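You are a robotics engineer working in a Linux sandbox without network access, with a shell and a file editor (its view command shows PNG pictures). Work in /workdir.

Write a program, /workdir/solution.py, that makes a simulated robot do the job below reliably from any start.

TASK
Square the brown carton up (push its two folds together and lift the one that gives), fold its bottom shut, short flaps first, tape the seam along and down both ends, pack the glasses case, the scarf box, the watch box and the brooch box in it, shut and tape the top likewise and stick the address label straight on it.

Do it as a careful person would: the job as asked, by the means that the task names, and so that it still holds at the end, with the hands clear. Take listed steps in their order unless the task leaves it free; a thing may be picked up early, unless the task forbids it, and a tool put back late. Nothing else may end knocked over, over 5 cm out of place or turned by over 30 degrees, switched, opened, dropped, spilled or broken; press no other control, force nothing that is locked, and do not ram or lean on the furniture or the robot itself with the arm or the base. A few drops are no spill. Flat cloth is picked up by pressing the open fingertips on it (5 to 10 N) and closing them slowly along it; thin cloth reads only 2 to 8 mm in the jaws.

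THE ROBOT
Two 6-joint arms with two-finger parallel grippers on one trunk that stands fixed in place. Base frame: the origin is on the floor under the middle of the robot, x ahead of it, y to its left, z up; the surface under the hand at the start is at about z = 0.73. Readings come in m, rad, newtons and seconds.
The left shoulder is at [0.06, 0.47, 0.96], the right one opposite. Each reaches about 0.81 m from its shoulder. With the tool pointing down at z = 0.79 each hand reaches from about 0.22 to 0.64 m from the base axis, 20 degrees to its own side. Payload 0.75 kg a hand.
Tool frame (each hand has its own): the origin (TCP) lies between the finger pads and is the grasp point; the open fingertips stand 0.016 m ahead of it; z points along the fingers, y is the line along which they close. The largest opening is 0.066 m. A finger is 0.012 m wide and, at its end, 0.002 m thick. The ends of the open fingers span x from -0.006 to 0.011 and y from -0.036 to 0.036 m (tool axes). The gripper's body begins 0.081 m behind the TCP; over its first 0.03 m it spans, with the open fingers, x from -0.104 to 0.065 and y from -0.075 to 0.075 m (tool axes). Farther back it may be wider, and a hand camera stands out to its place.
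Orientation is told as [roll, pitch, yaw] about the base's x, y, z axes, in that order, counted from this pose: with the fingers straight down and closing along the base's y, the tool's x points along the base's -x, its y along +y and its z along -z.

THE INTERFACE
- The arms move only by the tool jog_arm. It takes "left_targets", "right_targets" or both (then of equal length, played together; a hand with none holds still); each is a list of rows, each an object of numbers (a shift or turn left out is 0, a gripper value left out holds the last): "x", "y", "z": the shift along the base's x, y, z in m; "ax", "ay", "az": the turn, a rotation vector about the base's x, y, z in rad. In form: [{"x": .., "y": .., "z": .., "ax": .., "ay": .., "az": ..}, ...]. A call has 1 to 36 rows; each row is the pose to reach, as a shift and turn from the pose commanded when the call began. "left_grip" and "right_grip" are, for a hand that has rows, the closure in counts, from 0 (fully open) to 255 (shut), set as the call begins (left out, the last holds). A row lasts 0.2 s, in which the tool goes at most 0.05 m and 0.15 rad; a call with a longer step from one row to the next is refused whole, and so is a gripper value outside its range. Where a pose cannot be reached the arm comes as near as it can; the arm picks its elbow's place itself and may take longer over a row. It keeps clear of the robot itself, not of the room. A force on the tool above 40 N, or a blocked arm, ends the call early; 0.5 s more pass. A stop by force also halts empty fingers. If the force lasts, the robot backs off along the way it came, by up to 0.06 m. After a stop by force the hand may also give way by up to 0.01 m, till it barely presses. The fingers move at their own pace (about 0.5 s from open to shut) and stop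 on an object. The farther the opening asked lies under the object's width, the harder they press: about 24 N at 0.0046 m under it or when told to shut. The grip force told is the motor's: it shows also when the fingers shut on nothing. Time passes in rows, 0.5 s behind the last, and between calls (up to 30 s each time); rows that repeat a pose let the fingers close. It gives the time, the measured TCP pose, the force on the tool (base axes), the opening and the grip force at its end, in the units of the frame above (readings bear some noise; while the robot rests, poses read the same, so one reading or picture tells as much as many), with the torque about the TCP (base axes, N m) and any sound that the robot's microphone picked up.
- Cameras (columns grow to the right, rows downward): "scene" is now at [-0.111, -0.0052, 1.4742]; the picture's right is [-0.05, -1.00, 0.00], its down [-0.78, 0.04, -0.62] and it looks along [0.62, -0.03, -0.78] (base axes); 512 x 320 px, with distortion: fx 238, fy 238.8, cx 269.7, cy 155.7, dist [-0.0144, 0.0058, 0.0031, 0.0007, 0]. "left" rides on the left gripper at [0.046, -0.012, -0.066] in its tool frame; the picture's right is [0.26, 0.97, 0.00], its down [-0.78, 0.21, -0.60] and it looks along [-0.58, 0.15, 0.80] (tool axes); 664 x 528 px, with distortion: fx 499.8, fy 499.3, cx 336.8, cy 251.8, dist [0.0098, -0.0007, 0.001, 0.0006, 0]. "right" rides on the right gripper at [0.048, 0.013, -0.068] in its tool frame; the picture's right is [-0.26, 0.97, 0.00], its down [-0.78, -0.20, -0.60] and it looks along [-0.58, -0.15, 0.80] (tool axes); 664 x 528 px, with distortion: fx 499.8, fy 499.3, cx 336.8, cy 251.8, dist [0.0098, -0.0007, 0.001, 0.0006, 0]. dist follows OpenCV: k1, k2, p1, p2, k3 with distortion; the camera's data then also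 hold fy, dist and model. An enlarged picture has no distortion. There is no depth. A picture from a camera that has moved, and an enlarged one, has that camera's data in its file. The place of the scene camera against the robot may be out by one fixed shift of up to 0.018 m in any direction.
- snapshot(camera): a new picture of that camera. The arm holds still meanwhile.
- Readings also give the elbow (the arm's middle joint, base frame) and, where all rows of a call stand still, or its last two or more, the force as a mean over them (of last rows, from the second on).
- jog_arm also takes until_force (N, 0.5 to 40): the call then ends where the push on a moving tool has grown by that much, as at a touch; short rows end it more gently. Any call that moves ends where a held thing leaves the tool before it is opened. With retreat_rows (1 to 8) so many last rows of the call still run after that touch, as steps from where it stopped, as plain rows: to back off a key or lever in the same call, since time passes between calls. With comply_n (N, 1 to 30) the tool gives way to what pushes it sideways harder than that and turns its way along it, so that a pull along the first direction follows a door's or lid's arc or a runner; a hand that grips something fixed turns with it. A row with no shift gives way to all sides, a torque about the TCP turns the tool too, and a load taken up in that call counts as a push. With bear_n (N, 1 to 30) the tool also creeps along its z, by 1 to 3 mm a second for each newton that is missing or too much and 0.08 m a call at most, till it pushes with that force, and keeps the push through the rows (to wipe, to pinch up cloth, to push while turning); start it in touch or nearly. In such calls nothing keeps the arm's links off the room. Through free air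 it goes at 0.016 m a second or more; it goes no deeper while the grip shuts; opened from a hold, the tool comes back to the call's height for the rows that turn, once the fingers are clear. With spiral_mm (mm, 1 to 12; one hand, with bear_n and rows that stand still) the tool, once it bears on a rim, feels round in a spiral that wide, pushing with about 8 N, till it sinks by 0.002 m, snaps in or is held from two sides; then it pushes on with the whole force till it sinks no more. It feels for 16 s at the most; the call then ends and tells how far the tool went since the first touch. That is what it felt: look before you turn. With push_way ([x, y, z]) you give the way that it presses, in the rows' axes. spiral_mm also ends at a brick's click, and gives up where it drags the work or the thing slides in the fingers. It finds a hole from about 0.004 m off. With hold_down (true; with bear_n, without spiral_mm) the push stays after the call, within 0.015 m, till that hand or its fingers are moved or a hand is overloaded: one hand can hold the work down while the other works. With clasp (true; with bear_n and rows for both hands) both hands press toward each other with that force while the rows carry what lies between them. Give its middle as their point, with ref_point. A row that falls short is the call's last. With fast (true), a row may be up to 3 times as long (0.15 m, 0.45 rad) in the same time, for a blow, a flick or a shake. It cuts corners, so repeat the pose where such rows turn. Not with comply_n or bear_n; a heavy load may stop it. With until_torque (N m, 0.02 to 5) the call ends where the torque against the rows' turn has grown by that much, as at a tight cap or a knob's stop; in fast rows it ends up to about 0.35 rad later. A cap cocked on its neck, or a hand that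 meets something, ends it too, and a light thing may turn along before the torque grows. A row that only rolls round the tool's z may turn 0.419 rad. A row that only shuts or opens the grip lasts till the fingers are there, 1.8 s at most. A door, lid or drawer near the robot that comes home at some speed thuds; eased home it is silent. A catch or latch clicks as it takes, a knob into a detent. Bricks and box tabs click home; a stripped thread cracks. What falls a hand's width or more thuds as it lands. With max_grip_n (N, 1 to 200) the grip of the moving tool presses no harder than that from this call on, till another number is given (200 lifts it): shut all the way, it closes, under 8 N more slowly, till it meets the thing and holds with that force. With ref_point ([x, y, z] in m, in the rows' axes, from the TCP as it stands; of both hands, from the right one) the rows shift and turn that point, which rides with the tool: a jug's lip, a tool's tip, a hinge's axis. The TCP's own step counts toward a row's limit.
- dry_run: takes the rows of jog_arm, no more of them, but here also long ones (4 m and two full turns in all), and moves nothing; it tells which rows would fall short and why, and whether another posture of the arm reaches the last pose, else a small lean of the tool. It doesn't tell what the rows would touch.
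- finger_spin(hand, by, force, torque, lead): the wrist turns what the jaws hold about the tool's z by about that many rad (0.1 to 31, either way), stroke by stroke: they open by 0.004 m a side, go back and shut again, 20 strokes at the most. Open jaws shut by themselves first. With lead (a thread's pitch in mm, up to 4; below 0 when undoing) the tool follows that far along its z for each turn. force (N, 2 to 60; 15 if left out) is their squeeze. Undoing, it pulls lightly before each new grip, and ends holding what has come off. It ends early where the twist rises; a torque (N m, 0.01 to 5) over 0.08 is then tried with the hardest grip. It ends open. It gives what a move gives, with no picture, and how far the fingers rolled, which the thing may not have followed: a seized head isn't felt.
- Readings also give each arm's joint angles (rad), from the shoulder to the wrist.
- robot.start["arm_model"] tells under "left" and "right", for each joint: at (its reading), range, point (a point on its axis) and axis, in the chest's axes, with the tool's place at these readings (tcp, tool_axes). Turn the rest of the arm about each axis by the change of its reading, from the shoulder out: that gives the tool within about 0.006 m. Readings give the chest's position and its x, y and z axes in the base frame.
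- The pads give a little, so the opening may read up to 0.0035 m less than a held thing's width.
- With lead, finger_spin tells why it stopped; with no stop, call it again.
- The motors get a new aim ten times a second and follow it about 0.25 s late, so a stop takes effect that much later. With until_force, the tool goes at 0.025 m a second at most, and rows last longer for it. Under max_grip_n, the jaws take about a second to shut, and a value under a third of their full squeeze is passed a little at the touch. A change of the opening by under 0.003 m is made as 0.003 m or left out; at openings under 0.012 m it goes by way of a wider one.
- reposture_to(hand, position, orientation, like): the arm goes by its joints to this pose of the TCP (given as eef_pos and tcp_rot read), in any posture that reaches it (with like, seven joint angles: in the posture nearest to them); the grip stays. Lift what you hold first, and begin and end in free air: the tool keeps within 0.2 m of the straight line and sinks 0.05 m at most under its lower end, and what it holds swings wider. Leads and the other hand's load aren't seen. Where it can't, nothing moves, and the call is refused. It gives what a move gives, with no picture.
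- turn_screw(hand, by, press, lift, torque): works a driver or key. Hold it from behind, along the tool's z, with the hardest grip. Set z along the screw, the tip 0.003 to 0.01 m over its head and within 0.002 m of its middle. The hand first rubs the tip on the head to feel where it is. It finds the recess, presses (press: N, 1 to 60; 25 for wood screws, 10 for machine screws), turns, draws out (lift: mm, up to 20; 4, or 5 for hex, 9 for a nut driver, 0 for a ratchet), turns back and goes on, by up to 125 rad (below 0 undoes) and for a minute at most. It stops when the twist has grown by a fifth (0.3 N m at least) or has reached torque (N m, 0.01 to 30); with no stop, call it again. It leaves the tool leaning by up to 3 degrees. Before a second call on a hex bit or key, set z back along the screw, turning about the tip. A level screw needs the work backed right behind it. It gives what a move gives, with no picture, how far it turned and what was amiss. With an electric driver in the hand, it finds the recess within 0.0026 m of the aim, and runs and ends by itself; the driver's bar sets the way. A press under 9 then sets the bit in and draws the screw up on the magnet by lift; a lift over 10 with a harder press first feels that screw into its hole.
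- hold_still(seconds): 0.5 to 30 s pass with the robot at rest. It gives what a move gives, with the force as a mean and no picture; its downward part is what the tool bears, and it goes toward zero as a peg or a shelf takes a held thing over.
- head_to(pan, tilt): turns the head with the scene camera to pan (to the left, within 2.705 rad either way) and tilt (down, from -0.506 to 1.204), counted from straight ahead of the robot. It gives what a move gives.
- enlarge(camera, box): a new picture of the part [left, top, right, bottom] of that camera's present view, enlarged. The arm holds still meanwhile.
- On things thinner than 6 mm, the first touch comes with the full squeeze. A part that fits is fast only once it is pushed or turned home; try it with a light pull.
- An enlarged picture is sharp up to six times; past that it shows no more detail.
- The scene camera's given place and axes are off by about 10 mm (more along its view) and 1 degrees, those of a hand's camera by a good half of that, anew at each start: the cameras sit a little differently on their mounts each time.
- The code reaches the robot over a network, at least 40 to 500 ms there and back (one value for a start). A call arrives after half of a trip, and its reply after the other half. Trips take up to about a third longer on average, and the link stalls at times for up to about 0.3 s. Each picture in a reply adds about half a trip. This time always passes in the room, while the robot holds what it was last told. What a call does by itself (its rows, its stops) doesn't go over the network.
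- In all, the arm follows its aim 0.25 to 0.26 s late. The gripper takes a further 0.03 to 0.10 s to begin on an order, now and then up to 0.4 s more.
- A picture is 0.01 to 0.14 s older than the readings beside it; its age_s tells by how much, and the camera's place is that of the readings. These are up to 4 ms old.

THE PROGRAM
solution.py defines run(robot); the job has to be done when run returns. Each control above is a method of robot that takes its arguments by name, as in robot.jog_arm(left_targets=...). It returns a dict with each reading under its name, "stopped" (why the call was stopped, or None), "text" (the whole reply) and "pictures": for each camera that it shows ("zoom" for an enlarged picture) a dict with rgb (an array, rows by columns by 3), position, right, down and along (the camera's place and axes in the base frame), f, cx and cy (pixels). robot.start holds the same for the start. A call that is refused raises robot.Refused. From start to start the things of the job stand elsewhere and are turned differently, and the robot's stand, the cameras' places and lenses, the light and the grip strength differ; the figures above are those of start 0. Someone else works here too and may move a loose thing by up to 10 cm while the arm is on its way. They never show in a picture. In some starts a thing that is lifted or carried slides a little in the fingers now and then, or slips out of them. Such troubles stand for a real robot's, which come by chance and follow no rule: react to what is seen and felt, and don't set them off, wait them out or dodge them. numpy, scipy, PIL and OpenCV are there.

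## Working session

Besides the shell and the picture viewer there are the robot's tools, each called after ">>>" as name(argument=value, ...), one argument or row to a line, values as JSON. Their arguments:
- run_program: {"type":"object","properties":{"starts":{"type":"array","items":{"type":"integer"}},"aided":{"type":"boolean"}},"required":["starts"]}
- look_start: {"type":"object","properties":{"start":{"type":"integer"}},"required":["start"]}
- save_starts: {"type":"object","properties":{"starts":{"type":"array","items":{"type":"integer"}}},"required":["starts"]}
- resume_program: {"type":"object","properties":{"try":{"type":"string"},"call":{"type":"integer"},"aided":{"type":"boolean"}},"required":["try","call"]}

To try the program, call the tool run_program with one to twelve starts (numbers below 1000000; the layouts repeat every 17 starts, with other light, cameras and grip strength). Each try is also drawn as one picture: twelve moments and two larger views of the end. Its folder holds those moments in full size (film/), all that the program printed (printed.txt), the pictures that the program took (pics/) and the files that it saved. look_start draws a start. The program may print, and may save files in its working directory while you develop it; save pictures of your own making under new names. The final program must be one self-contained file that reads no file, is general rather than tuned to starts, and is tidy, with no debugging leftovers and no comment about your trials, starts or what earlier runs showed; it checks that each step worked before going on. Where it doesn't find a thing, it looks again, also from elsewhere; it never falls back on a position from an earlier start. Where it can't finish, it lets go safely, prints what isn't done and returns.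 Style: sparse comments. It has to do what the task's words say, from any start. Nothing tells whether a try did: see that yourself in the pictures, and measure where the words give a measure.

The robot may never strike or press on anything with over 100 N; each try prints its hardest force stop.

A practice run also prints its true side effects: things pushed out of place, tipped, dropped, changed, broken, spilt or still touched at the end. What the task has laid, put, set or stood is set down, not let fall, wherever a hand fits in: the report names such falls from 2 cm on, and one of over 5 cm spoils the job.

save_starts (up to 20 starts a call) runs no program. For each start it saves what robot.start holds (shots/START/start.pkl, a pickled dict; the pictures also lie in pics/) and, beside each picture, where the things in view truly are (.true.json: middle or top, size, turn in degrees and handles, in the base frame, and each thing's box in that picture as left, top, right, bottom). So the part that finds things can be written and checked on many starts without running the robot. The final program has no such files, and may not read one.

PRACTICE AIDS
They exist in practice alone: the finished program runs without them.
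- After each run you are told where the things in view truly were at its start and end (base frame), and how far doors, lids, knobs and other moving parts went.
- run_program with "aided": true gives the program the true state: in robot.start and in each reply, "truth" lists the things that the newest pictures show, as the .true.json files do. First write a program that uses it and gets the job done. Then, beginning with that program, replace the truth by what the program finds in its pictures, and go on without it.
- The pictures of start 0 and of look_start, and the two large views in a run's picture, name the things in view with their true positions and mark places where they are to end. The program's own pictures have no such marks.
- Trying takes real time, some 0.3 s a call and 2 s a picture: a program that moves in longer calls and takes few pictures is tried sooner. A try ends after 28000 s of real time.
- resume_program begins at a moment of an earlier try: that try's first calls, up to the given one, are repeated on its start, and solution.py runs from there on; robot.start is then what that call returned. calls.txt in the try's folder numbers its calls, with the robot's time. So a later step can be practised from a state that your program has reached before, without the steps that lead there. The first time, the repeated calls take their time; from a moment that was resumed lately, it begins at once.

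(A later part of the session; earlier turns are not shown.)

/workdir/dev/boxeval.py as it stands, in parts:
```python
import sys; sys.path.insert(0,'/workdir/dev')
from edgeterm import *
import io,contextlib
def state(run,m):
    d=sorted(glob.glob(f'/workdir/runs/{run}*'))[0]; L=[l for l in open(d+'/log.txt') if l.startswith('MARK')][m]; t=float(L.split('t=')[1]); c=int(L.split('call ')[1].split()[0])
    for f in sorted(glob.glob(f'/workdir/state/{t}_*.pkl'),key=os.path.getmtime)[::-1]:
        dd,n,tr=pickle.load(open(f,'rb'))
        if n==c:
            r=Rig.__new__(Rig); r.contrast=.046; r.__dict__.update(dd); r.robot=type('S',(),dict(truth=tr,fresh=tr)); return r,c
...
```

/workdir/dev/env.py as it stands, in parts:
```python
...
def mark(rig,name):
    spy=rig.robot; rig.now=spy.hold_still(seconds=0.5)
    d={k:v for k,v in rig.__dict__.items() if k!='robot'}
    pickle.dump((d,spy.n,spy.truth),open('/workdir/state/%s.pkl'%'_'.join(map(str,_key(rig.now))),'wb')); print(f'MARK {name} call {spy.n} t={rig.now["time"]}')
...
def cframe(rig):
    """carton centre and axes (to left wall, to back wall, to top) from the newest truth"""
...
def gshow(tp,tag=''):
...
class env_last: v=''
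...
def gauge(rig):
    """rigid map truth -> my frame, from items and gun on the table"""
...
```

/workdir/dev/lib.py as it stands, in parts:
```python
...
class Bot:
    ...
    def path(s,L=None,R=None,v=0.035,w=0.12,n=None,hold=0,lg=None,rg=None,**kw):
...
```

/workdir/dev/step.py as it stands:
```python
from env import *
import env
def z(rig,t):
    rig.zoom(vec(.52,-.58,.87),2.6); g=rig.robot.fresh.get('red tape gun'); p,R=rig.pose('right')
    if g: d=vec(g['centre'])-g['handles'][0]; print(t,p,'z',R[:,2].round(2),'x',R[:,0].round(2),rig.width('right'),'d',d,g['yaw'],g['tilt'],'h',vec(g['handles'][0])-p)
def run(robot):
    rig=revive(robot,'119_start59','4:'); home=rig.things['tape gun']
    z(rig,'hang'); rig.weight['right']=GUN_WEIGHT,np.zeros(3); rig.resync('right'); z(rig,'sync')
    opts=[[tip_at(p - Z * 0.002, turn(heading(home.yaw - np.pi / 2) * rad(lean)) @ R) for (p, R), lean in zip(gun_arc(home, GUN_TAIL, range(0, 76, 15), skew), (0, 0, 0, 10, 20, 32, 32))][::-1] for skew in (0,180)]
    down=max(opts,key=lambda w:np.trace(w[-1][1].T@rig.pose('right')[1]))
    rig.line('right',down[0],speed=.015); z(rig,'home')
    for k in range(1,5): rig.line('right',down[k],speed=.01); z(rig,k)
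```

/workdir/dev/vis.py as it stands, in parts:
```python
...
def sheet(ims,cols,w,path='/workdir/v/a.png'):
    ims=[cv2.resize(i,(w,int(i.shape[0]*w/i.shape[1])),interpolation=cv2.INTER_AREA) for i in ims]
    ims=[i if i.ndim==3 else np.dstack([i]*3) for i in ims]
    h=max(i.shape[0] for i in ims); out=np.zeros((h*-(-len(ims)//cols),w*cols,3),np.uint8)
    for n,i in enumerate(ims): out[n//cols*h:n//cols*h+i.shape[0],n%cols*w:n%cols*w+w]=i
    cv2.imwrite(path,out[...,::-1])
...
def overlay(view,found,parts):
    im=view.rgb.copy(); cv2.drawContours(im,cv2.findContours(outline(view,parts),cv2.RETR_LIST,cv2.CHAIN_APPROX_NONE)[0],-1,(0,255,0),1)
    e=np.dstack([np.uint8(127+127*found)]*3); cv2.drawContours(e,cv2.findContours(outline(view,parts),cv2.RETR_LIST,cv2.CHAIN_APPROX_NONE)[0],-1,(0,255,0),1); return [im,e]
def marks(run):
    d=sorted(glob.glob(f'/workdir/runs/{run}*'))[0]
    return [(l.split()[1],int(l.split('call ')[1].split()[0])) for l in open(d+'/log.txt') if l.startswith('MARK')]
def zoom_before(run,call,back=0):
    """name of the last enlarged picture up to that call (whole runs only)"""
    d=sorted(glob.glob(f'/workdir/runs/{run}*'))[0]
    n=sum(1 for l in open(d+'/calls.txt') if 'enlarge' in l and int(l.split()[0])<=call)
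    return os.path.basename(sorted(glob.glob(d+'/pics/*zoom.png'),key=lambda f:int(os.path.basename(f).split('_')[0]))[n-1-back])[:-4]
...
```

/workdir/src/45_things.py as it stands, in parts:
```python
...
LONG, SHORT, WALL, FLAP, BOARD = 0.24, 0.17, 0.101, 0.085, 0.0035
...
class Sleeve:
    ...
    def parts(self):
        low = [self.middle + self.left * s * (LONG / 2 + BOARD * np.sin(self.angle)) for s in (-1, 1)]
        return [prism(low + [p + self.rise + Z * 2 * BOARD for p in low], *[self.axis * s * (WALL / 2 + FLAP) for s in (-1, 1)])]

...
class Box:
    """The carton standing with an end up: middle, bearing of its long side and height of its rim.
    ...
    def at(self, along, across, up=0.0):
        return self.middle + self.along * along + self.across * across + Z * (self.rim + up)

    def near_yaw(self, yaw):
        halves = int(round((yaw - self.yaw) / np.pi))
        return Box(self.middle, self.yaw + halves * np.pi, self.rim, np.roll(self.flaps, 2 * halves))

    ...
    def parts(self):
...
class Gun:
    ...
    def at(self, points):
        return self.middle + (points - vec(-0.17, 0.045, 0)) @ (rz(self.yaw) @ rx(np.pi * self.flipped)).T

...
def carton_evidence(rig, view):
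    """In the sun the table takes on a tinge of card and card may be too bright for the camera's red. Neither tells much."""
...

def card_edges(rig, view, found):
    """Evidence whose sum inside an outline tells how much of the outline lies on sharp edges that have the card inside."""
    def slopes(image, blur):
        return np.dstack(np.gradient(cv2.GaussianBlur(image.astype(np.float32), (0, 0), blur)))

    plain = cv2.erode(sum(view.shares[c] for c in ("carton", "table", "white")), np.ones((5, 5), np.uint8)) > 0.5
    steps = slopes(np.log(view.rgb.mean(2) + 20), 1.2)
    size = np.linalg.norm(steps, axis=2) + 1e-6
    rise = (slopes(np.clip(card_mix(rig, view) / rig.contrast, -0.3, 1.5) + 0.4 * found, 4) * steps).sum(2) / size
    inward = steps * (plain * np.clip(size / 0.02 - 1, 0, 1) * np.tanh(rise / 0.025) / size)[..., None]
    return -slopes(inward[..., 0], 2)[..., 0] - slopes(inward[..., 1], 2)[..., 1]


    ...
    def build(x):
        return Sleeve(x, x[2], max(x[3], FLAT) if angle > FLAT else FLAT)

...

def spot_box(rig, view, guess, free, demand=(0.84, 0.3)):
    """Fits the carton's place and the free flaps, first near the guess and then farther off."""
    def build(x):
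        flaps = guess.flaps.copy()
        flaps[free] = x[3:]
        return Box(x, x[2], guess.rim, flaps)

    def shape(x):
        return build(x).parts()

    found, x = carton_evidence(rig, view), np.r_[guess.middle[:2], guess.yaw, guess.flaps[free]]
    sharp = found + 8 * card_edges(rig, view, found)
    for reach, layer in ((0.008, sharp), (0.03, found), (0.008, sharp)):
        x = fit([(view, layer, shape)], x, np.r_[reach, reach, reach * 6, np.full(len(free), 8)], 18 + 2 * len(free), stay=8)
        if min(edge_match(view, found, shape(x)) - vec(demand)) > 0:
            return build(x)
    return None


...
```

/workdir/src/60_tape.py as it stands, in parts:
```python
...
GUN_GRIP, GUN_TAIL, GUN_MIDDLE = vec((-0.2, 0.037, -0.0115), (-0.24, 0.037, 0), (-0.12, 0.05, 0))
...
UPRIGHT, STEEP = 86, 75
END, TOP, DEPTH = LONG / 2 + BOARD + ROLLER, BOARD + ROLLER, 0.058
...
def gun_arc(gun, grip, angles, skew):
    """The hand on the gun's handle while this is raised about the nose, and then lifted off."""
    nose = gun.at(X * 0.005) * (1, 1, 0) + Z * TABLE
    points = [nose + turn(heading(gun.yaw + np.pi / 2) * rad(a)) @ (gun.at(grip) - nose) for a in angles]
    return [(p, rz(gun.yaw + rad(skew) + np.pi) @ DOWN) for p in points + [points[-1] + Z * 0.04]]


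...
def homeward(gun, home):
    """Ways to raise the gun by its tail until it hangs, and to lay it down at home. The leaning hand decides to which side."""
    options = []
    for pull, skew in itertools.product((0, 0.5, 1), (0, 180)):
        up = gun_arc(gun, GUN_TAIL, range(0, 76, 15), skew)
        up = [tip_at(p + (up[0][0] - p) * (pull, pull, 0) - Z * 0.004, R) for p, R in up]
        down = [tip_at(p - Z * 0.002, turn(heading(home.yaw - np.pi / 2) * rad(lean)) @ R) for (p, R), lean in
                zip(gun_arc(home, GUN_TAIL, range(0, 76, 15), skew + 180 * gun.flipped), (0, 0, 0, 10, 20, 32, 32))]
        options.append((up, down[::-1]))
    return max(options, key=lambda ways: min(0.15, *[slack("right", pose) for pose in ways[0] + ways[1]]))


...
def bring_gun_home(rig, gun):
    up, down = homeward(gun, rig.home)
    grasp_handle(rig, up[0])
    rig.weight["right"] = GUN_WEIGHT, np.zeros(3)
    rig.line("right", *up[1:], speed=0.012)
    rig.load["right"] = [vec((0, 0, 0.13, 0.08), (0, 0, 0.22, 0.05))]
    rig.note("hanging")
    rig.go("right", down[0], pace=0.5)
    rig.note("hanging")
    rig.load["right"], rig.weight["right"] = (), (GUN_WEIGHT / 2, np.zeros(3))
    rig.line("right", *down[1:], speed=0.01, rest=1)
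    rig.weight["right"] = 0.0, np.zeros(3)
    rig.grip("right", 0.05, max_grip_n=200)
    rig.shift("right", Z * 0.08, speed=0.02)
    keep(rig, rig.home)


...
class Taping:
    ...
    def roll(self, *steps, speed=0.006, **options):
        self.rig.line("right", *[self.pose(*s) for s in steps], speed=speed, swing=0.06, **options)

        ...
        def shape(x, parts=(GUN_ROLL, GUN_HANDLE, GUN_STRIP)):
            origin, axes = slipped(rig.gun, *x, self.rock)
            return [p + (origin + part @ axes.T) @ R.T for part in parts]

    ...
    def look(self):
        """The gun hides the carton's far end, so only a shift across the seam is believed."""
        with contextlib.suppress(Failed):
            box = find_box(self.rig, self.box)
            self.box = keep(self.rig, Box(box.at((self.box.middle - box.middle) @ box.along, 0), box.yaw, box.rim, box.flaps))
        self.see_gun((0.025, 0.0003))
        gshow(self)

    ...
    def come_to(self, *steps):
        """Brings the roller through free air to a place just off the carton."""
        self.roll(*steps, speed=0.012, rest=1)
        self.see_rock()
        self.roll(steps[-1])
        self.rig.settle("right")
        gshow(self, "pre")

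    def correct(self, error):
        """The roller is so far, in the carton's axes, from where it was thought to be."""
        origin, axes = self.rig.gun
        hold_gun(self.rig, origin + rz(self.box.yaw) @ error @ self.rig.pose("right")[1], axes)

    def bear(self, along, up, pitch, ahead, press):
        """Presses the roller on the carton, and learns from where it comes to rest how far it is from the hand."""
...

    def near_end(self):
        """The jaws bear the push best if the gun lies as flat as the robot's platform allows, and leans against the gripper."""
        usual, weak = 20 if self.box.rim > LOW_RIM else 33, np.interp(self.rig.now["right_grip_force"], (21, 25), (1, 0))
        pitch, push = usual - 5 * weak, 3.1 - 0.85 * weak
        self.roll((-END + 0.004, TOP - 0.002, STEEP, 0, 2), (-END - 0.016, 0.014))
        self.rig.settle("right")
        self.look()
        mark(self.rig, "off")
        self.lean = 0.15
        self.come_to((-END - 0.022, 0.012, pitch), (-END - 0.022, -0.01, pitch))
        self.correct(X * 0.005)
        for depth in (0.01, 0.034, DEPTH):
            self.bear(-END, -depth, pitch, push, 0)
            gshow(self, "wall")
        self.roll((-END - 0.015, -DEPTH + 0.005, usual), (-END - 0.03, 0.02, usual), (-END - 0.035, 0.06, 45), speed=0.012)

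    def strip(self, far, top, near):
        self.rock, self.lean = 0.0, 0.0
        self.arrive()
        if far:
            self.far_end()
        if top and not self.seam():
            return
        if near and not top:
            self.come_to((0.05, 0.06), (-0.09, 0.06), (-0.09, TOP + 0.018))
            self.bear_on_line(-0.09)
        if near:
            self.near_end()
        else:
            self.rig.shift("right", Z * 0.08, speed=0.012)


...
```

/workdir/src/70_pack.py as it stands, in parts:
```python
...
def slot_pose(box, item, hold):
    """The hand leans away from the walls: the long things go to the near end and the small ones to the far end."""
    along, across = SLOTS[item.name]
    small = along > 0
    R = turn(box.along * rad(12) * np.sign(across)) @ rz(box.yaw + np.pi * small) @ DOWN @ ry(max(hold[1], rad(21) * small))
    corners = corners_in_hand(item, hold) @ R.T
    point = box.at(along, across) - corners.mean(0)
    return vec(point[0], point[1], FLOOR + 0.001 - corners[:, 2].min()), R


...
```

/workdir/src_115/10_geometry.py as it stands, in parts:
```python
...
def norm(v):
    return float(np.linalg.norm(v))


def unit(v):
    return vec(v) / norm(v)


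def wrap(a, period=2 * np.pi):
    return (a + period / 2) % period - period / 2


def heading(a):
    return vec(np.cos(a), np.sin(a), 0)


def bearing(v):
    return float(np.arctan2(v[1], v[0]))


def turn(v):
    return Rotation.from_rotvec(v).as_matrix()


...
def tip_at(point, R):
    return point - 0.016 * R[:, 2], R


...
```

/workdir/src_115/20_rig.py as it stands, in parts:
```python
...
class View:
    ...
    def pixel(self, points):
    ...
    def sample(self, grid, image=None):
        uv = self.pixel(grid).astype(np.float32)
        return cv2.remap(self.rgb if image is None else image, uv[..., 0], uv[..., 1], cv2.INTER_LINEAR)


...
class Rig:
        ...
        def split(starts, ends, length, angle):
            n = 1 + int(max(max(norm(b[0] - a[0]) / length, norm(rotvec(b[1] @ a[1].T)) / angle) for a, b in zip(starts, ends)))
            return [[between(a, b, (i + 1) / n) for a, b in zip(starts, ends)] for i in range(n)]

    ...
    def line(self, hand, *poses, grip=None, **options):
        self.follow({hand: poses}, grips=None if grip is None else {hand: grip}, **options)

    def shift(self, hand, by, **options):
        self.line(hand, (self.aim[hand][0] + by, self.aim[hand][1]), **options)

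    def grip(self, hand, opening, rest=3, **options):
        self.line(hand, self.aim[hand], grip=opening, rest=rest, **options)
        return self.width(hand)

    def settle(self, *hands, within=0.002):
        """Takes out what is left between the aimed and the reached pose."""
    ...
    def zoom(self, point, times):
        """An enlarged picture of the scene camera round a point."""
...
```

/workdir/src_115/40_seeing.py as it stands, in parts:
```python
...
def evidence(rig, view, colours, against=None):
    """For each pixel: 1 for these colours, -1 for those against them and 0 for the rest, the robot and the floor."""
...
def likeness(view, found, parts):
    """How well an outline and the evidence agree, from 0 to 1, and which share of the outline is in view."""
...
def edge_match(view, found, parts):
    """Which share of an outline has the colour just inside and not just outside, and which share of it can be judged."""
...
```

View /workdir/v/a.png

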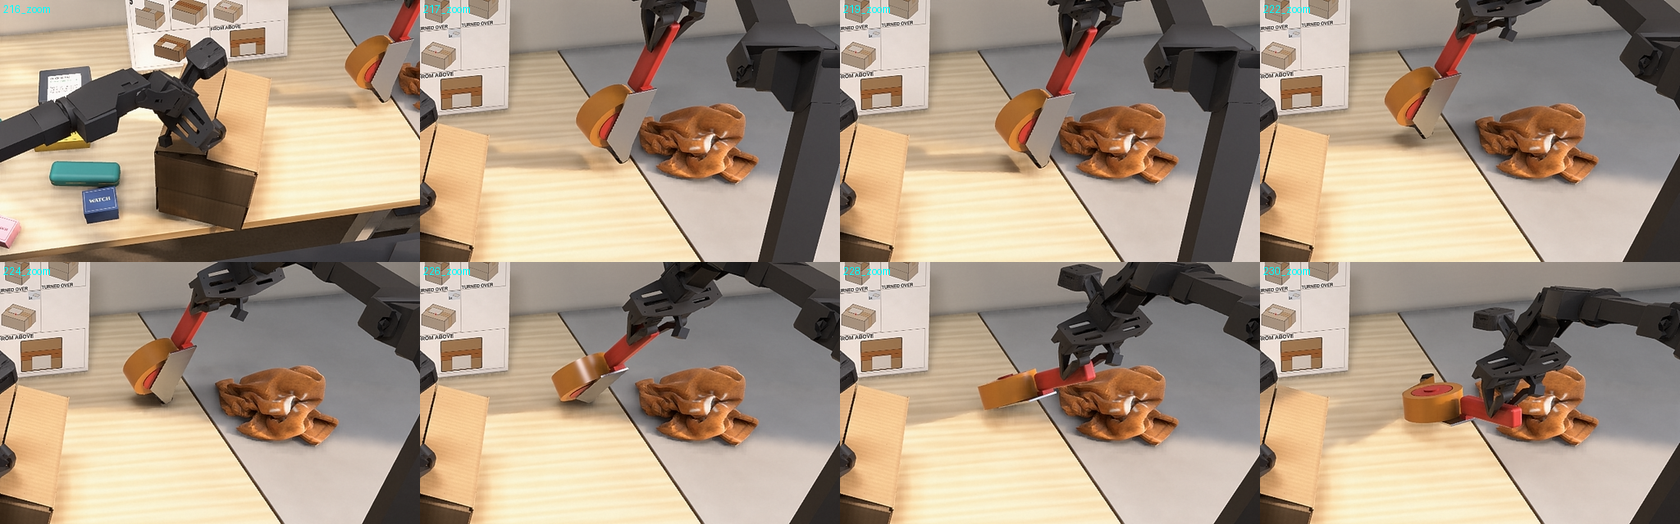

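```bash
cd /workdir && python - <<'E'
p='src/60_tape.py'; s=open(p).read()
a=s.index('        down = [tip_at(p - Z'); b=s.index('        options.append((up')
s=s[:a]+'''        arc = gun_arc(home, GUN_TAIL, range(0, 76, 15), skew + 180 * gun.flipped)
        down = [tip_at(p - Z * 0.002, turn(heading(home.yaw - np.pi / 2) * rad(lean)) @ R)
                for (p, R), lean in zip(arc + arc[-1:], (0, 0, 0, 10, 20, 32, 32, 8))]
'''+s[b:]
s=s.replace('''    rig.line("right", *down[1:], speed=0.01, rest=1)
    rig.weight["right"] = 0.0, np.zeros(3)
    rig.grip("right", 0.05''','''    for way in (down[1:], down[::-1] + down, down[::-1] + down):
        rig.line("right", *way, speed=0.01, rest=1)
        view = rig.zoom(rig.home.middle, 3.2)
        print("   laid", likeness(view, evidence(rig, view, ["red", "tape"], ["table"]), rig.home.parts(GUN_ROLL)))  #dev
        if likeness(view, evidence(rig, view, ["red", "tape"], ["table"]), rig.home.parts(GUN_ROLL))[0] > 0.2:
            break
    rig.weight["right"] = 0.0, np.zeros(3)
    rig.grip("right", 0.05''')
a=s.index('    def near_end'); b=s.index('    def strip')
s=s[:a]+'''    def near_end(self):
        """The jaws bear the push best if the gun lies as flat as the robot's platform allows, and leans against the gripper.

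        Weak jaws bear little more than the tape needs, so the push grows only while no tape is heard to come off the roll."""
        rig, pitches = self.rig, (12, 20) if self.box.rim > LOW_RIM else (28, 33)
        pitch, least = [np.interp(rig.now["right_grip_force"], (21, 25), span) for span in (pitches, (2.4, 3.1))]
        self.roll((-END + 0.004, TOP - 0.002, STEEP, 0, 2), (-END - 0.016, 0.014))
        rig.settle("right")
        self.look()
        mark(self.rig, "off")
        self.lean = 0.15
        self.come_to((-END - 0.022, 0.012, pitch), (-END - 0.022, -0.01, pitch))
        self.correct(X * 0.005)
        rips = rig.rips
        for push in least + vec(0, 0.4, 0.8):
            if push > least:
                self.roll((-END, -0.034, pitch), (-END, -0.01, pitch))
            for depth in (0.01, 0.034):
                self.bear(-END, -depth, pitch, push, 0)
                gshow(self, "wall")
            if rig.rips > rips:
                break
        self.bear(-END, -DEPTH, pitch, push, 0)
        gshow(self, "wall")
        self.roll((-END - 0.015, -DEPTH + 0.005, pitches[1]), (-END - 0.03, 0.02, pitches[1]), (-END - 0.035, 0.06, 45), speed=0.012)

'''+s[b:]
open(p,'w').write(s)
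E
grep -A14 "pack watch" runs/119_start48/log.txt | cut -c1-200; grep -c . runs/119_start50/log.txt; sed -n '/MARK 10/,$p' runs/119_start50/log.txt | grep -o "\(up\|righted\|pre\|arrived\| \) w[0-9].*\|cells.*" | cut -c1-120 | head -24
```

```text
pack watch box [0. 0.]
   hover [ 0.5 -0.3] -0.4 [1.   0.49]
touch [331] r p=[0.314 0.06 0.762] e=[-2 -1 -4] er=[-0 0 0] F=[-0 -2 2] w=0.0661
lifted [334] r p=[0.314 0.059 0.829] e=[-2 -2 -7] er=[-1 0 0] F=[ 1 0 -5] w=0.0536
      watch [0.319, 0.062, 0.819] 0.0 tilt 0
in [343] r p=[ 0.48 -0.241 0.79 ] e=[3 2 2] er=[ 1 -1 0] F=[2 1 1] w=0.0536
      watch [0.491, -0.239, 0.783] -1.0 tilt 24
out: c=[ 0.42  -0.204  0.782] long=[ 1.   -0.07  0.  ] up=[-0.  0.  1.] wall 88 B 90 ? 90 ? T 0 0 -48 -48
[346] r p=[ 0.453 -0.215 0.979] e=[1 2 1] er=[ 0 -0 0] F=[ 0 1 -2] w=0.0626
relay glasses case left [0. 0.] [0.317 0.06  0.73 ] 0.0
   hover [ 0.9 -0.7] 0.2 [1.   0.33]
touch [354] l p=[0.4  0.151 0.761] e=[-2 -0 -1] er=[ 0 -0 -0] F=[1 0 1] w=0.0658
lifted [357] l p=[0.399 0.153 0.828] e=[-2 1 -4] er=[ 1 0 -0] F=[ 0 -0 -5] w=0.0499
      glass [0.403, 0.156, 0.817] -89.0 tilt 0
pack glasses case [0. 0.]
245
arrived w19.2 n [123   2  88] rock 1.6 TRUE [111   2  89] err [ 2 -0 -1] axis [ 1 -0] box [ 434 -152]
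pre w19.2 n [155   3 -58] rock 1.6 TRUE [143   5 -56] err [ 1 -0 -2] axis [3 0] box [ 434 -152]
  w19.6 n [135  17 -58] rock 7.0 TRUE [138  -0 -58] err [ 2 -0 -2] axis [4 1] box [ 434 -152]
righted w19.5 n [136   2 -57] rock 7.1 TRUE [139 -18 -57] err [-1 -0 -2] axis [-2  0] box [ 433 -152]
up w19.6 n [137   1  -3] rock 7.2 TRUE [137 -17  -3] err [ 1 -0 -3] axis [-4  0] box [ 433 -152]
pre w19.2 n [103   2  34] rock 5.9 TRUE [103 -16  36] err [-1  0 -3] axis [-5  0] box [ 433 -152]
  w19.2 n [104  -3  16] rock 5.7 TRUE [104 -18  15] err [ 1  1 -3] axis [-6  0] box [ 433 -152]
righted w19.2 n [105  -1  16] rock 5.5 TRUE [105 -19  15] err [-1  1 -3] axis [-4  0] box [ 433 -152]
  w19.2 n [80 -2 16] rock 5.5 TRUE [ 80 -18  15] err [-1  1 -3] axis [-5  0] box [ 433 -152]
righted w19.2 n [75  3 16] rock 5.5 TRUE [ 75 -12  15] err [-0  1 -3] axis [-6 -1] box [ 433 -152]
  w19.2 n [36  3 16] rock 5.3 TRUE [ 39 -14  16] err [ 1  0 -2] axis [-6 -0] box [ 433 -152]
cells [-1.  -1.  -1.  -0.2 -0.2 -0.2 -1.  -1.  -1.  -1. ]
arrived w19.0 n [126   2  91] rock 2.0 TRUE [115 -17  90] err [ 0 -0 -2] axis [-6  0] box [ 433 -152]
pre w18.2 n [157   3 -57] rock 2.0 TRUE [140 -28 -58] err [ 1 -2 -4] axis [-7  2] box [ 433 -152]
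  w18.5 n [136  -8 -57] rock 2.0 TRUE [140 -29 -64] err [1 0 2] axis [-5  2] box [ 433 -152]
righted w18.5 n [136   5 -59] rock 2.0 TRUE [139 -14 -65] err [3 0 2] axis [-6 -1] box [ 433 -152]
up w18.5 n [136   3  -6] rock 2.0 TRUE [139 -16 -12] err [1 1 2] axis [-5 -1] box [ 433 -152]
pre w18.3 n [102   3  35] rock 2.0 TRUE [101 -14  29] err [0 0 2] axis [-5 -1] box [ 433 -152]
  w18.3 n [102  -2  16] rock 2.0 TRUE [ 99 -17  15] err [2 1 1] axis [-6  0] box [ 433 -152]
  w18.3 n [73  7 16] rock 9.8 TRUE [ 40 -13  15] err [ 4 -1 -8] axis [-10   0] box [ 433 -153]
righted w18.2 n [72  0 16] rock 9.8 TRUE [ 40 -18  15] err [ 3 -0 -8] axis [-11   0] box [ 433 -153]
  w18.2 n [ 27 -20  16] rock 11.6 TRUE [-13 -18  14] err [  1   0 -10] axis [-8  1] box [ 433 -153]
righted w18.2 n [26  2 16] rock 10.4 TRUE [-11  -4  15] err [ 2 -2 -9] axis [-4  1] box [ 433 -153]
  w18.2 n [-19   1  16] rock 10.4 TRUE [-57  -4  15] err [  1  -1 -10] axis [-2  1] box [ 433 -153]
```

```bash
cd /workdir && sed -i 's/FLOOR + 0.001 - corners/FLOOR + 0.001 - 0.006 * small - corners/' src/70_pack.py && cat > /tmp/a.py <<'E'
import sys; sys.path.insert(0,'/workdir/dev')
from boxeval import *
run='119_start50'; ms=marks(run); m=[i for i,x in enumerate(ms) if x[0]=='gun'][1]; r,c=state(run,m); g=r.things['carton']; print(c,g.middle,deg(g.yaw))
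calls=[int(l.split()[0]) for l in open(f'/workdir/runs/{run}/calls.txt') if 'enlarge' in l and c-3<int(l.split()[0])<c+60]
ims=[]
for k in calls:
    n=zoom_before(run,k); v=pic(r,run,n); 
    if abs(v.focal[0]/r.overview.focal[0]*512/v.rgb.shape[1]-2.4)>.1: continue
    b=spot_box(r,v,g,[],(0,0)); print(k,n,b.middle[:2],deg(b.yaw).round(1),env.env_last.v); f=carton_evidence(r,v)
    if len(ims)<6: ims+=overlay(v,np.clip((f+8*card_edges(r,v,f))/2,-1,1),b.parts())
sheet(ims,2,640)
E
python /tmp/a.py
```

```text
560 [ 0.42  -0.163  0.   ] -21.477487716031014
559 610_zoom [ 0.42  -0.163] -21.5 [0.867 0.363]Traceback (most recent call last):
  File "/tmp/a.py", line 10, in <module>
    if len(ims)<6: ims+=overlay(v,np.clip((f+8*card_edges(r,v,f))/2,-1,1),b.parts())
                                           ~^~~~~~~~~~~~~~~~~~~~
ValueError: setting an array element with a sequence. The requested array has an inhomogeneous shape after 3 dimensions. The detected shape was (16, 320, 512) + inhomogeneous part.
```

View /workdir/v/a.png

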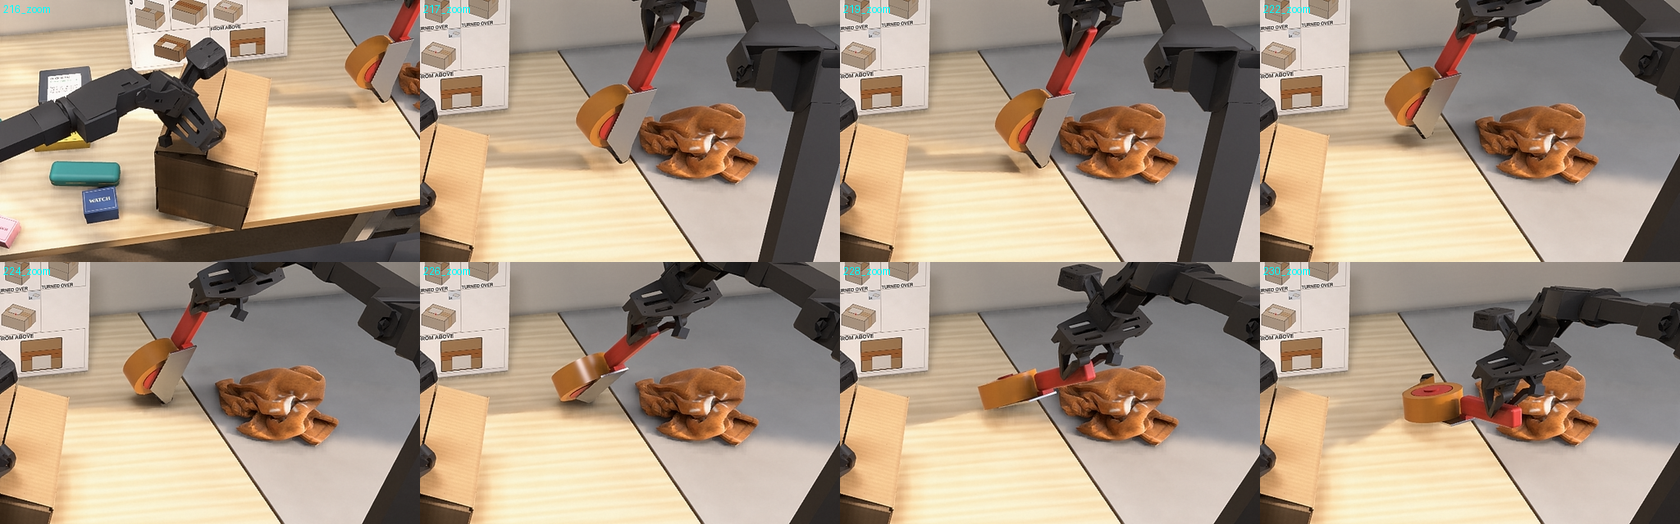

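```bash
cd /workdir && sed -i 's/^from edgeterm import \*/from vis import */' dev/boxeval.py && python /tmp/a.py
```

```text
560 [ 0.42  -0.163  0.   ] -21.477487716031014
559 610_zoom [ 0.42  -0.163] -21.5 [0.867 0.363]
577 629_zoom [ 0.426 -0.164] -30.5 [0.87  0.357]
600 652_zoom [ 0.423 -0.164] -22.5 [0.836 0.331]
611 663_zoom [ 0.422 -0.161] -23.2 [0.818 0.34 ]
```

View /workdir/v/a.png

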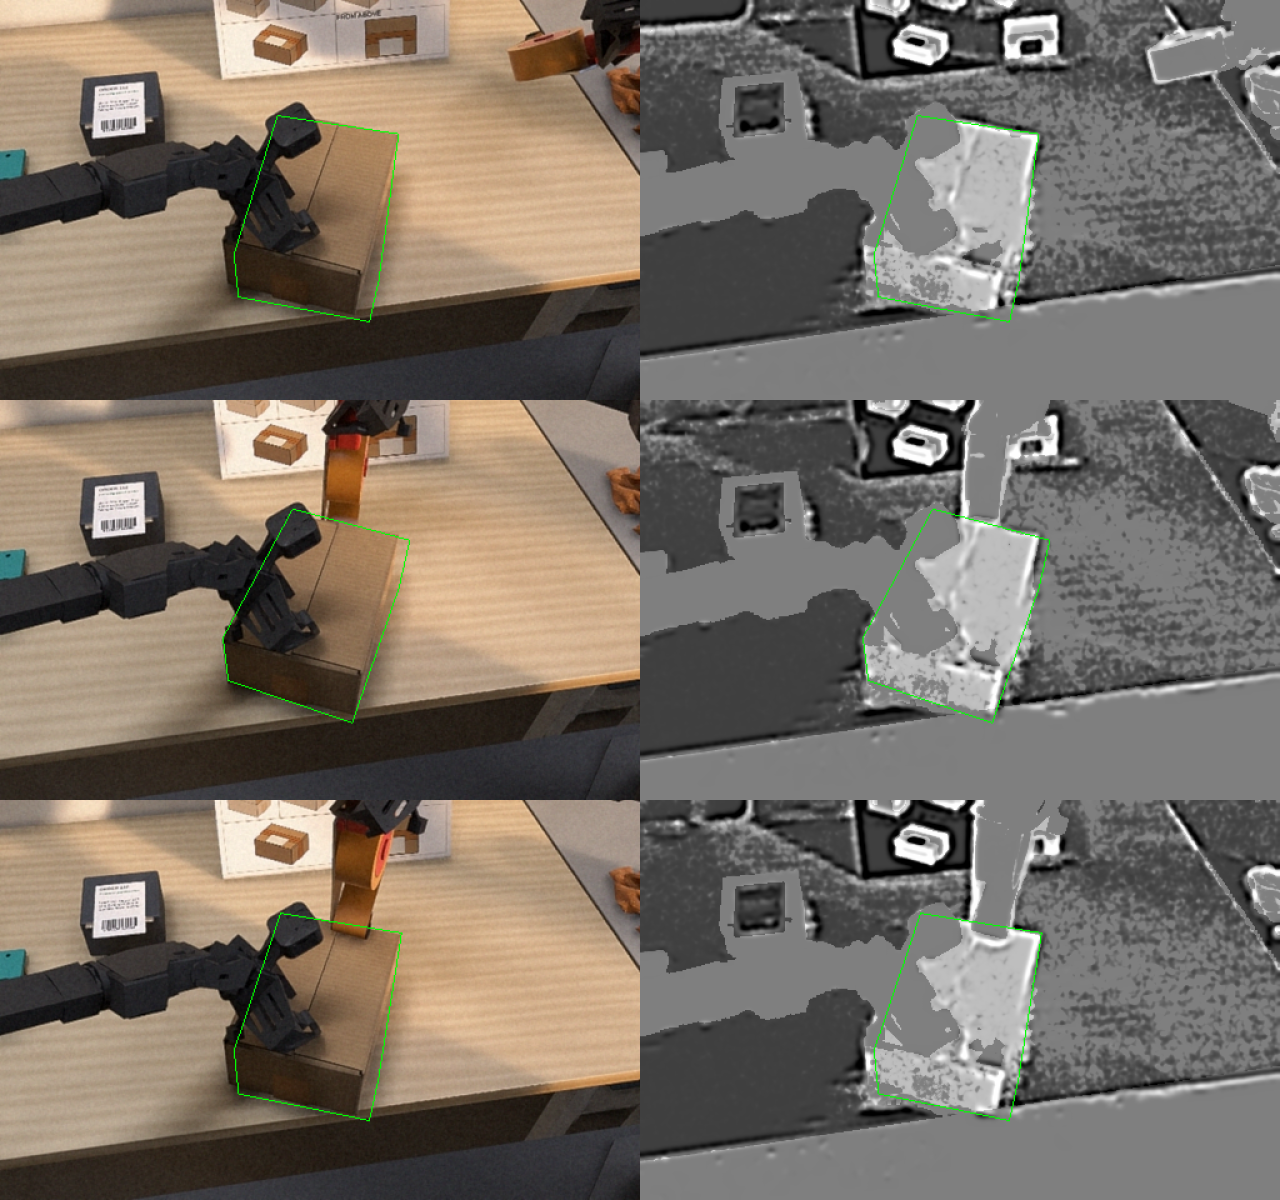

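```bash
cd /workdir && cat > dev/lines.py <<'E'
from boxeval import *
def sharpen(view, box, show=None):
    plain = cv2.erode(sum(view.shares[c] for c in ("carton", "table", "white")), np.ones((3, 3), np.uint8)) > 0.3
    light=cv2.GaussianBlur(np.log(view.rgb.mean(2).astype(np.float32) + 20), (0, 0), 0.8)
    slopes=np.dstack(np.gradient(light)[::-1])*plain[...,None]
    a,b=LONG/2+BOARD,SHORT/2+BOARD; H=box.rim-TABLE
    E=[((-a,-b,BOARD),(a,-b,BOARD)),((-a,b,BOARD),(a,b,BOARD)),((a,-b,BOARD),(a,b,BOARD)),((-a,-b,0),(-a,b,0)),((-a,0,BOARD),(a,0,BOARD)),((-a,-b,0),(-a,-b,-H)),((-a,b,0),(-a,b,-H)),((-a,-b,-H),(-a,b,-H))]
    maps=[];P=[]
    for e in vec(E):
        uv=view.pixel([box.at(*p) for p in e]); n=unit((uv[1]-uv[0])[::-1]*(1,-1))
        m=cv2.GaussianBlur(np.clip(abs(slopes@n)/0.03-0.3,0,1).astype(np.float32),(0,0),1.2); maps.append(m); P.append(np.linspace(*e,int(norm(e[1]-e[0])/0.005)))
    X_=np.stack(np.meshgrid(np.arange(-8,9)*.0015,np.arange(-12,13)*.0015,np.arange(-14,15)*.012),-1).reshape(-1,3)
    R=rz(box.yaw+X_[:,2]); tot=0
    for m,p in zip(maps,P):
        tot=tot+view.sample(box.at(0,0)+np.c_[X_[:,:2],0*X_[:,0]][:,None]+p@R.transpose(0,2,1),m).sum(1)
    x=X_[tot.argmax()]; out=Box(box.middle+np.r_[x[:2],0],box.yaw+x[2],box.rim,box.flaps)
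    if show is not None:
        im=view.rgb.copy()
        for e in vec(E): cv2.polylines(im,[np.int32(view.pixel([out.at(*p) for p in e])*16)],False,(0,255,0),1,shift=4)
        show.append(im)
    return out,tot.max()
E
cat > /tmp/a.py <<'E'
import sys; sys.path.insert(0,'/workdir/dev')
from lines import *
run='119_start50'; ms=marks(run); m=[i for i,x in enumerate(ms) if x[0]=='gun'][1]; r,c=state(run,m); g=r.things['carton']
G=gauge(state(run,0)[0]); cc,R=cframe(r); print('true',G[0]@cc+G[1],deg(wrap(bearing(G[0]@R[:,0]),np.pi)))
ims=[]
for n in ('610_zoom','629_zoom','652_zoom','663_zoom'):
    v=pic(r,run,n); b=spot_box(r,v,g,[],(0,0)); t=time.time(); s,w=sharpen(v,b,ims); print(n,b.middle[:2],deg(b.yaw).round(1),s.middle[:2],deg(s.yaw).round(1),w,time.time()-t)
    f=carton_evidence(r,v); e=card_edges(r,v,f)
    for k in (16,32):
        x=fit([(v,f+k*e,lambda x:Box(x,x[2],g.rim,g.flaps).parts())],np.r_[b.middle[:2],b.yaw],(.008,.008,.08),stay=8); print('   ',k,x[:2],deg(x[2]).round(1))
sheet([i[50:300,130:380] for i in ims],4,375)
E
python /tmp/a.py
```

```text
gauge -0.28 [-0.003 -0.005  0.   ] res [-0. -3. -0. -2.  4. -2. -2. -4. -0. -0. -0.  3. -0.  3. -0.  3.]
true [ 0.43  -0.16   0.782] -25.89691810861254
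610_zoom [ 0.42  -0.163] -21.5 [ 0.43  -0.157] -27.0 116.802055 0.2730062007904053
    16 [ 0.42  -0.162] -21.6
    32 [ 0.42  -0.161] -21.6
629_zoom [ 0.426 -0.164] -30.5 [ 0.432 -0.158] -27.1 121.011856 0.26813817024230957
    16 [ 0.428 -0.164] -31.4
    32 [ 0.431 -0.156] -26.7
652_zoom [ 0.423 -0.164] -22.5 [ 0.431 -0.157] -26.6 112.34348 0.28437137603759766
    16 [ 0.429 -0.157] -26.5
    32 [ 0.43  -0.155] -26.5
663_zoom [ 0.422 -0.161] -23.2 [ 0.431 -0.157] -26.6 107.203445 0.26177024841308594
    16 [ 0.428 -0.156] -26.2
    32 [ 0.43  -0.155] -26.5
```

View /workdir/v/a.png

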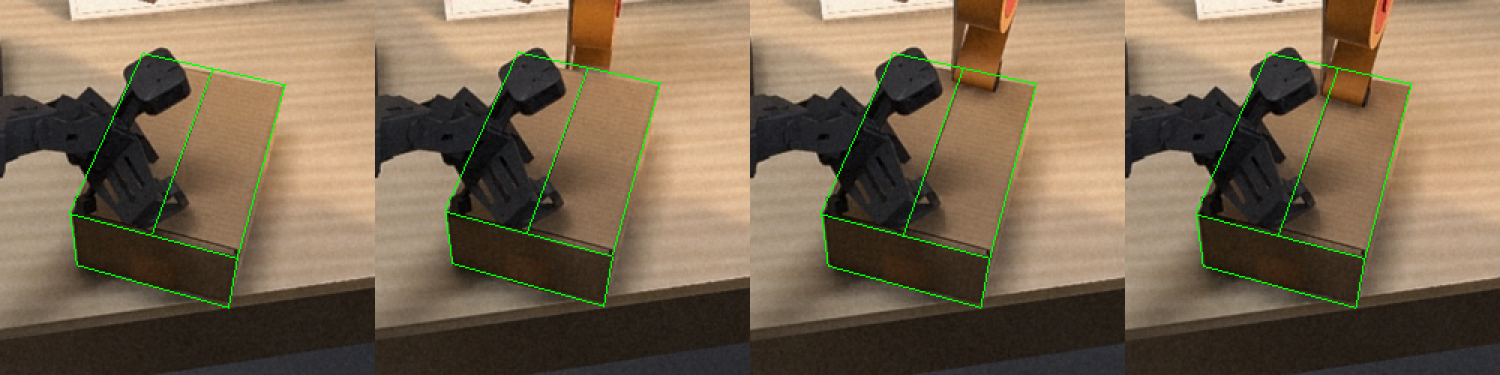

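```bash
cd /workdir && cat > /tmp/e.py <<'E'
import sys; sys.path.insert(0,'/workdir/dev')
from lines import *
def one(run):
    out=[]
    with contextlib.redirect_stdout(io.StringIO()): G=gauge(state(run,0)[0])
    ms=marks(run); en=[int(l.split()[0]) for l in open(f'/workdir/runs/{run}/calls.txt') if 'enlarge' in l]
    for m,(name,call) in enumerate(ms):
        kind=name.split(':')[0]
        if kind not in('off','5','11'): continue
        r,c=state(run,m); g=r.things['carton'].near_yaw(0); cc,R=cframe(r); cc=G[0]@cc+G[1]; yaw=bearing(G[0]@R[:,0])
        ks=[k for k in en if ms[m-1][1]<k<=c] if kind=='off' else [max(k for k in en if k<=c)]
        vs=[(n,pic(r,run,n)) for n in [zoom_before(run,k) for k in ks]]
        if kind=='off': vs=[x for x in vs if abs(x[1].focal[0]/r.overview.focal[0]*512/x[1].rgb.shape[1]-2.4)<.1][::2]
        for n,v in vs:
            b=spot_box(r,v,g,[],(0,0)); s,w=sharpen(v,b)
            err=lambda b:((b.middle-cc)@g.along*1000,(b.middle-cc)@g.across*1000,deg(wrap(b.yaw-yaw,np.pi)))
            out.append((run,kind,n,g.rim,w,err(b),err(s),m))
    return out
from multiprocessing import Pool
runs=[os.path.basename(d) for d in sorted(glob.glob('/workdir/runs/113_*')+glob.glob('/workdir/runs/119_start[245][0238]')+glob.glob('/workdir/runs/117_*'))]
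pickle.dump(sum(Pool(2).map(one,runs,1),[]),open('/tmp/le.pkl','wb'))
E
time OMP_NUM_THREADS=1 timeout 570 python /tmp/e.py 2>&1 | tail -5
cat > /tmp/b.py <<'E'
import pickle,numpy as np
o=pickle.load(open('/tmp/le.pkl','rb')); np.set_printoptions(precision=1,suppress=True)
for kind in ('off','5','11'):
  for hi in (1,0):
    s=[x for x in o if x[1]==kind and (x[3]>.9)==hi]
    if s: print(kind,hi,len(s),*[f"| {np.median(a,0)} {np.percentile(abs(a-np.median(a,0)),90,axis=0)} {abs(a).max(0)}".ljust(56) for a in [np.array([x[k] for x in s]) for k in (5,6)]])
for x in o:
    a,b=np.array(x[5]),np.array(x[6]); f=lambda e:abs(e[1])+2.2*abs(e[2])
    if f(b)>f(a)+4 or abs(b[0])>abs(a[0])+6: print(*x[:3],round(x[4]),a,b,x[7])
E
python /tmp/b.py | head -40
```

```text
off 1 83 | [-0.5  1.5  0.2] [5.2 3.  0.9] [7.4 7.1 1.5]           | [1.  1.6 0.1] [5.  3.2 0.9] [7.8 6.9 1.2]             
off 0 77 | [-2.4  0.1  0.1] [3.7 3.  1.8] [8.6 8.9 7.4]           | [-1.7  0.7 -0.2] [6.  3.2 1.6] [7.9 7.1 2.4]          
5 1 18 | [-0.4  1.7  0.1] [5.6 3.3 0.8] [7.  3.4 1. ]           | [1.5 1.8 0. ] [3.7 3.1 1. ] [5.1 3.7 1.2]             
11 0 13 | [-3.7  0.4  0.3] [3.  2.3 1.1] [7.7 2.6 1.5]           | [-1.1  0.6 -0.4] [6.2 2.5 1.1] [5.7 2.6 1.5]          
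113_start40 off 932_zoom 120 [-3.8  0.4 -0.1] [ 2.6  4.1 -2.1] 19
113_start42 off 790_zoom 127 [-0.1  6.9 -1.6] [ 7.9  7.1 -2.3] 14
119_start23 off 847_zoom 114 [-2.2  2.6 -0.4] [ 7.2  4.  -1.8] 16
119_start48 off 658_zoom 129 [-3.   0.1 -0.2] [ 1.  -1.1 -2.3] 14
real	1m12.030s
user	2m1.235s
sys	0m10.265s
```

```bash
cd /workdir && python - <<'E'
p='src/45_things.py'; s=open(p).read()
s=s.replace('''def card_edges(rig, view, found):''','''def card_or_table(view):
    return cv2.erode(sum(view.shares[c] for c in ("carton", "table", "white")), np.ones((3, 3), np.uint8))


def slopes(image, blur):
    return np.dstack(np.gradient(cv2.GaussianBlur(image.astype(np.float32), (0, 0), blur)))


def card_edges(rig, view, found):''')
s=s.replace('''    def slopes(image, blur):
        return np.dstack(np.gradient(cv2.GaussianBlur(image.astype(np.float32), (0, 0), blur)))

    plain = cv2.erode(sum(view.shares[c] for c in ("carton", "table", "white")), np.ones((5, 5), np.uint8)) > 0.5
    steps = slopes(np.log(view.rgb.mean(2) + 20), 1.2)
''','''    plain, steps = cv2.erode(card_or_table(view), None) > 0.5, slopes(np.log(view.rgb.mean(2) + 20), 1.2)
''')
s=s.replace('''def spot_box(rig''','''def on_lines(view, box):
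    """Sets the shut carton on the lines of its lid, its seam and its near end, which shade and sun do not shift."""
    steps = slopes(np.log(view.rgb.mean(2) + 20), 0.8) * (card_or_table(view) > 0.3)[..., None]
    a, b, foot = -LONG / 2 - BOARD, SHORT / 2 + BOARD, TABLE - box.rim
    lines = [((a, y, BOARD), (-a, y, BOARD)) for y in (-b, 0, b)] + [((a, y, 0), (a, y, foot)) for y in (-b, b)] \\
        + [((x, -b, z), (x, b, z)) for x, z in ((-a, BOARD), (a, 0), (a, foot))]
    moves = np.mgrid[-9:10, -12:13, -14:15].reshape(3, -1).T * (0.0015, 0.0015, 0.012)
    turns, worth = rz(box.near_yaw(0).yaw + moves[:, 2]).transpose(0, 2, 1), 0
    for ends in vec(lines):
        right, down = unit(np.diff(view.pixel([box.near_yaw(0).at(*end) for end in ends]), axis=0)[0])
        across = cv2.GaussianBlur(np.clip(abs(steps @ (right, -down)) / 0.03 - 0.3, 0, 1).astype(np.float32), (0, 0), 1.2)
        points = np.linspace(*ends, int(norm(ends[1] - ends[0]) / 0.005)) @ turns
        worth += view.sample(box.at(0, 0) + (moves * (1, 1, 0))[:, None] + points, across).sum(1)
    best = moves[worth.argmax()]
    return Box(box.middle + best, box.yaw + best[2], box.rim, box.flaps)


def spot_box(rig''',1)
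s=s.replace('''        if min(edge_match(view, found, shape(x)) - vec(demand)) > 0:
            return build(x)''','''        if min(edge_match(view, found, shape(x)) - vec(demand)) > 0:
            return on_lines(view, build(x)) if view.name == "scene" and not free and guess.flaps.min() > 85 else build(x)''')
open(p,'w').write(s)
E
sed -i 's/b=spot_box(r,v,g,\[\],(0,0)); t=time.time()/b=spot_box(r,v,g,[],(0,0)); t=time.time()/; /^    f=carton_ev/,/^        x=fit/d' /tmp/a.py; python /tmp/a.py; grep -n "find_box(" src/*.py | cut -c1-170;  printf 'import job\ndef run(robot):\n    job.run(robot)\n' > dev/step.py
```

```text
gauge -0.28 [-0.003 -0.005  0.   ] res [-0. -3. -0. -2.  4. -2. -2. -4. -0. -0. -0.  3. -0.  3. -0.  3.]
true [ 0.43  -0.16   0.782] -25.89691810861254
610_zoom [ 0.43  -0.157] -27.0 [ 0.43  -0.157] -27.0 116.72986 0.26041340827941895
629_zoom [ 0.432 -0.158] -27.1 [ 0.432 -0.158] -27.1 120.82319 0.2694711685180664
652_zoom [ 0.431 -0.157] -26.6 [ 0.431 -0.157] -26.6 112.36715 0.2742588520050049
663_zoom [ 0.431 -0.157] -26.6 [ 0.431 -0.157] -26.6 107.23155 0.25028419494628906
src/45_things.py:338:def find_box(rig, guess, flaps=(), free=()):
src/50_carton.py:226:    return find_box(rig, Box(place, np.pi / 2, TABLE + FLAP + WALL + 0.001), free=HANDS)
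src/50_carton.py:230:    clasp(rig, box, lambda b: find_box(rig, b, free=HANDS), lambda b: (b.at(0, 0, -WALL / 2), b.across, Z, -Z * 0.022), SHORT / 2 + BOARD,
src/50_carton.py:232:    return find_box(rig, place, free=HANDS)
src/50_carton.py:267:        box = approach(rig.things["carton"].near_yaw(0), hover, lambda b: find_box(rig, b, (1, 3), HANDS))
src/50_carton.py:275:        box = find_box(rig, box.bent(0, -35), (1, 3), HANDS)
src/50_carton.py:301:        box = approach(rig.things["carton"], hover, lambda b: find_box(rig, b, free=HANDS))
src/50_carton.py:313:        box = find_box(rig, box.folded({0: 30 if jammed else 75, 2: 30 if jammed else 75}), (0, 2), HANDS)
src/50_carton.py:334:        box = approach(box, hover, lambda b: find_box(rig, b, free=["right"]))
src/50_carton.py:343:        box = find_box(rig, Box(target.middle, target.yaw, box.rim, box.flaps), free=["right"])
src/50_carton.py:386:        approach(self.box, lambda box: self.hover(box, poses), lambda box: find_box(self.rig, box, free=HANDS))
src/50_carton.py:424:        self.box = find_box(rig, self.box.folded({0: 90, 1: 90, 2: 90}), [3])
src/50_carton.py:437:        box = self.box = find_box(rig, self.box.bent(90, 90))
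src/50_carton.py:445:        box = find_box(rig, box)
src/60_tape.py:194:            box = find_box(self.rig, self.box)
src/60_tape.py:372:        taping.box = find_box(rig, taping.box)
src/60_tape.py:376:        box = taping.box = find_box(rig, taping.box)
src/70_pack.py:166:    box = approach(rig.things["carton"], lambda b: rig.go("right", over(b), pace=0.7), lambda b: find_box(rig, b))
src/80_label.py:49:    label, box = find_item(rig, LABEL, rig.things[LABEL].middle, HANDS), find_box(rig, rig.things["carton"], free=HANDS)
src/80_label.py:54:    box = find_box(rig, box)
src/80_label.py:73:    place = label_place(find_box(rig, box))
src/90_job.py:25:    held = box.flaps.min() > 80 and seam_taped(rig, find_box(rig, box, free=HANDS)).sum() > 3
```

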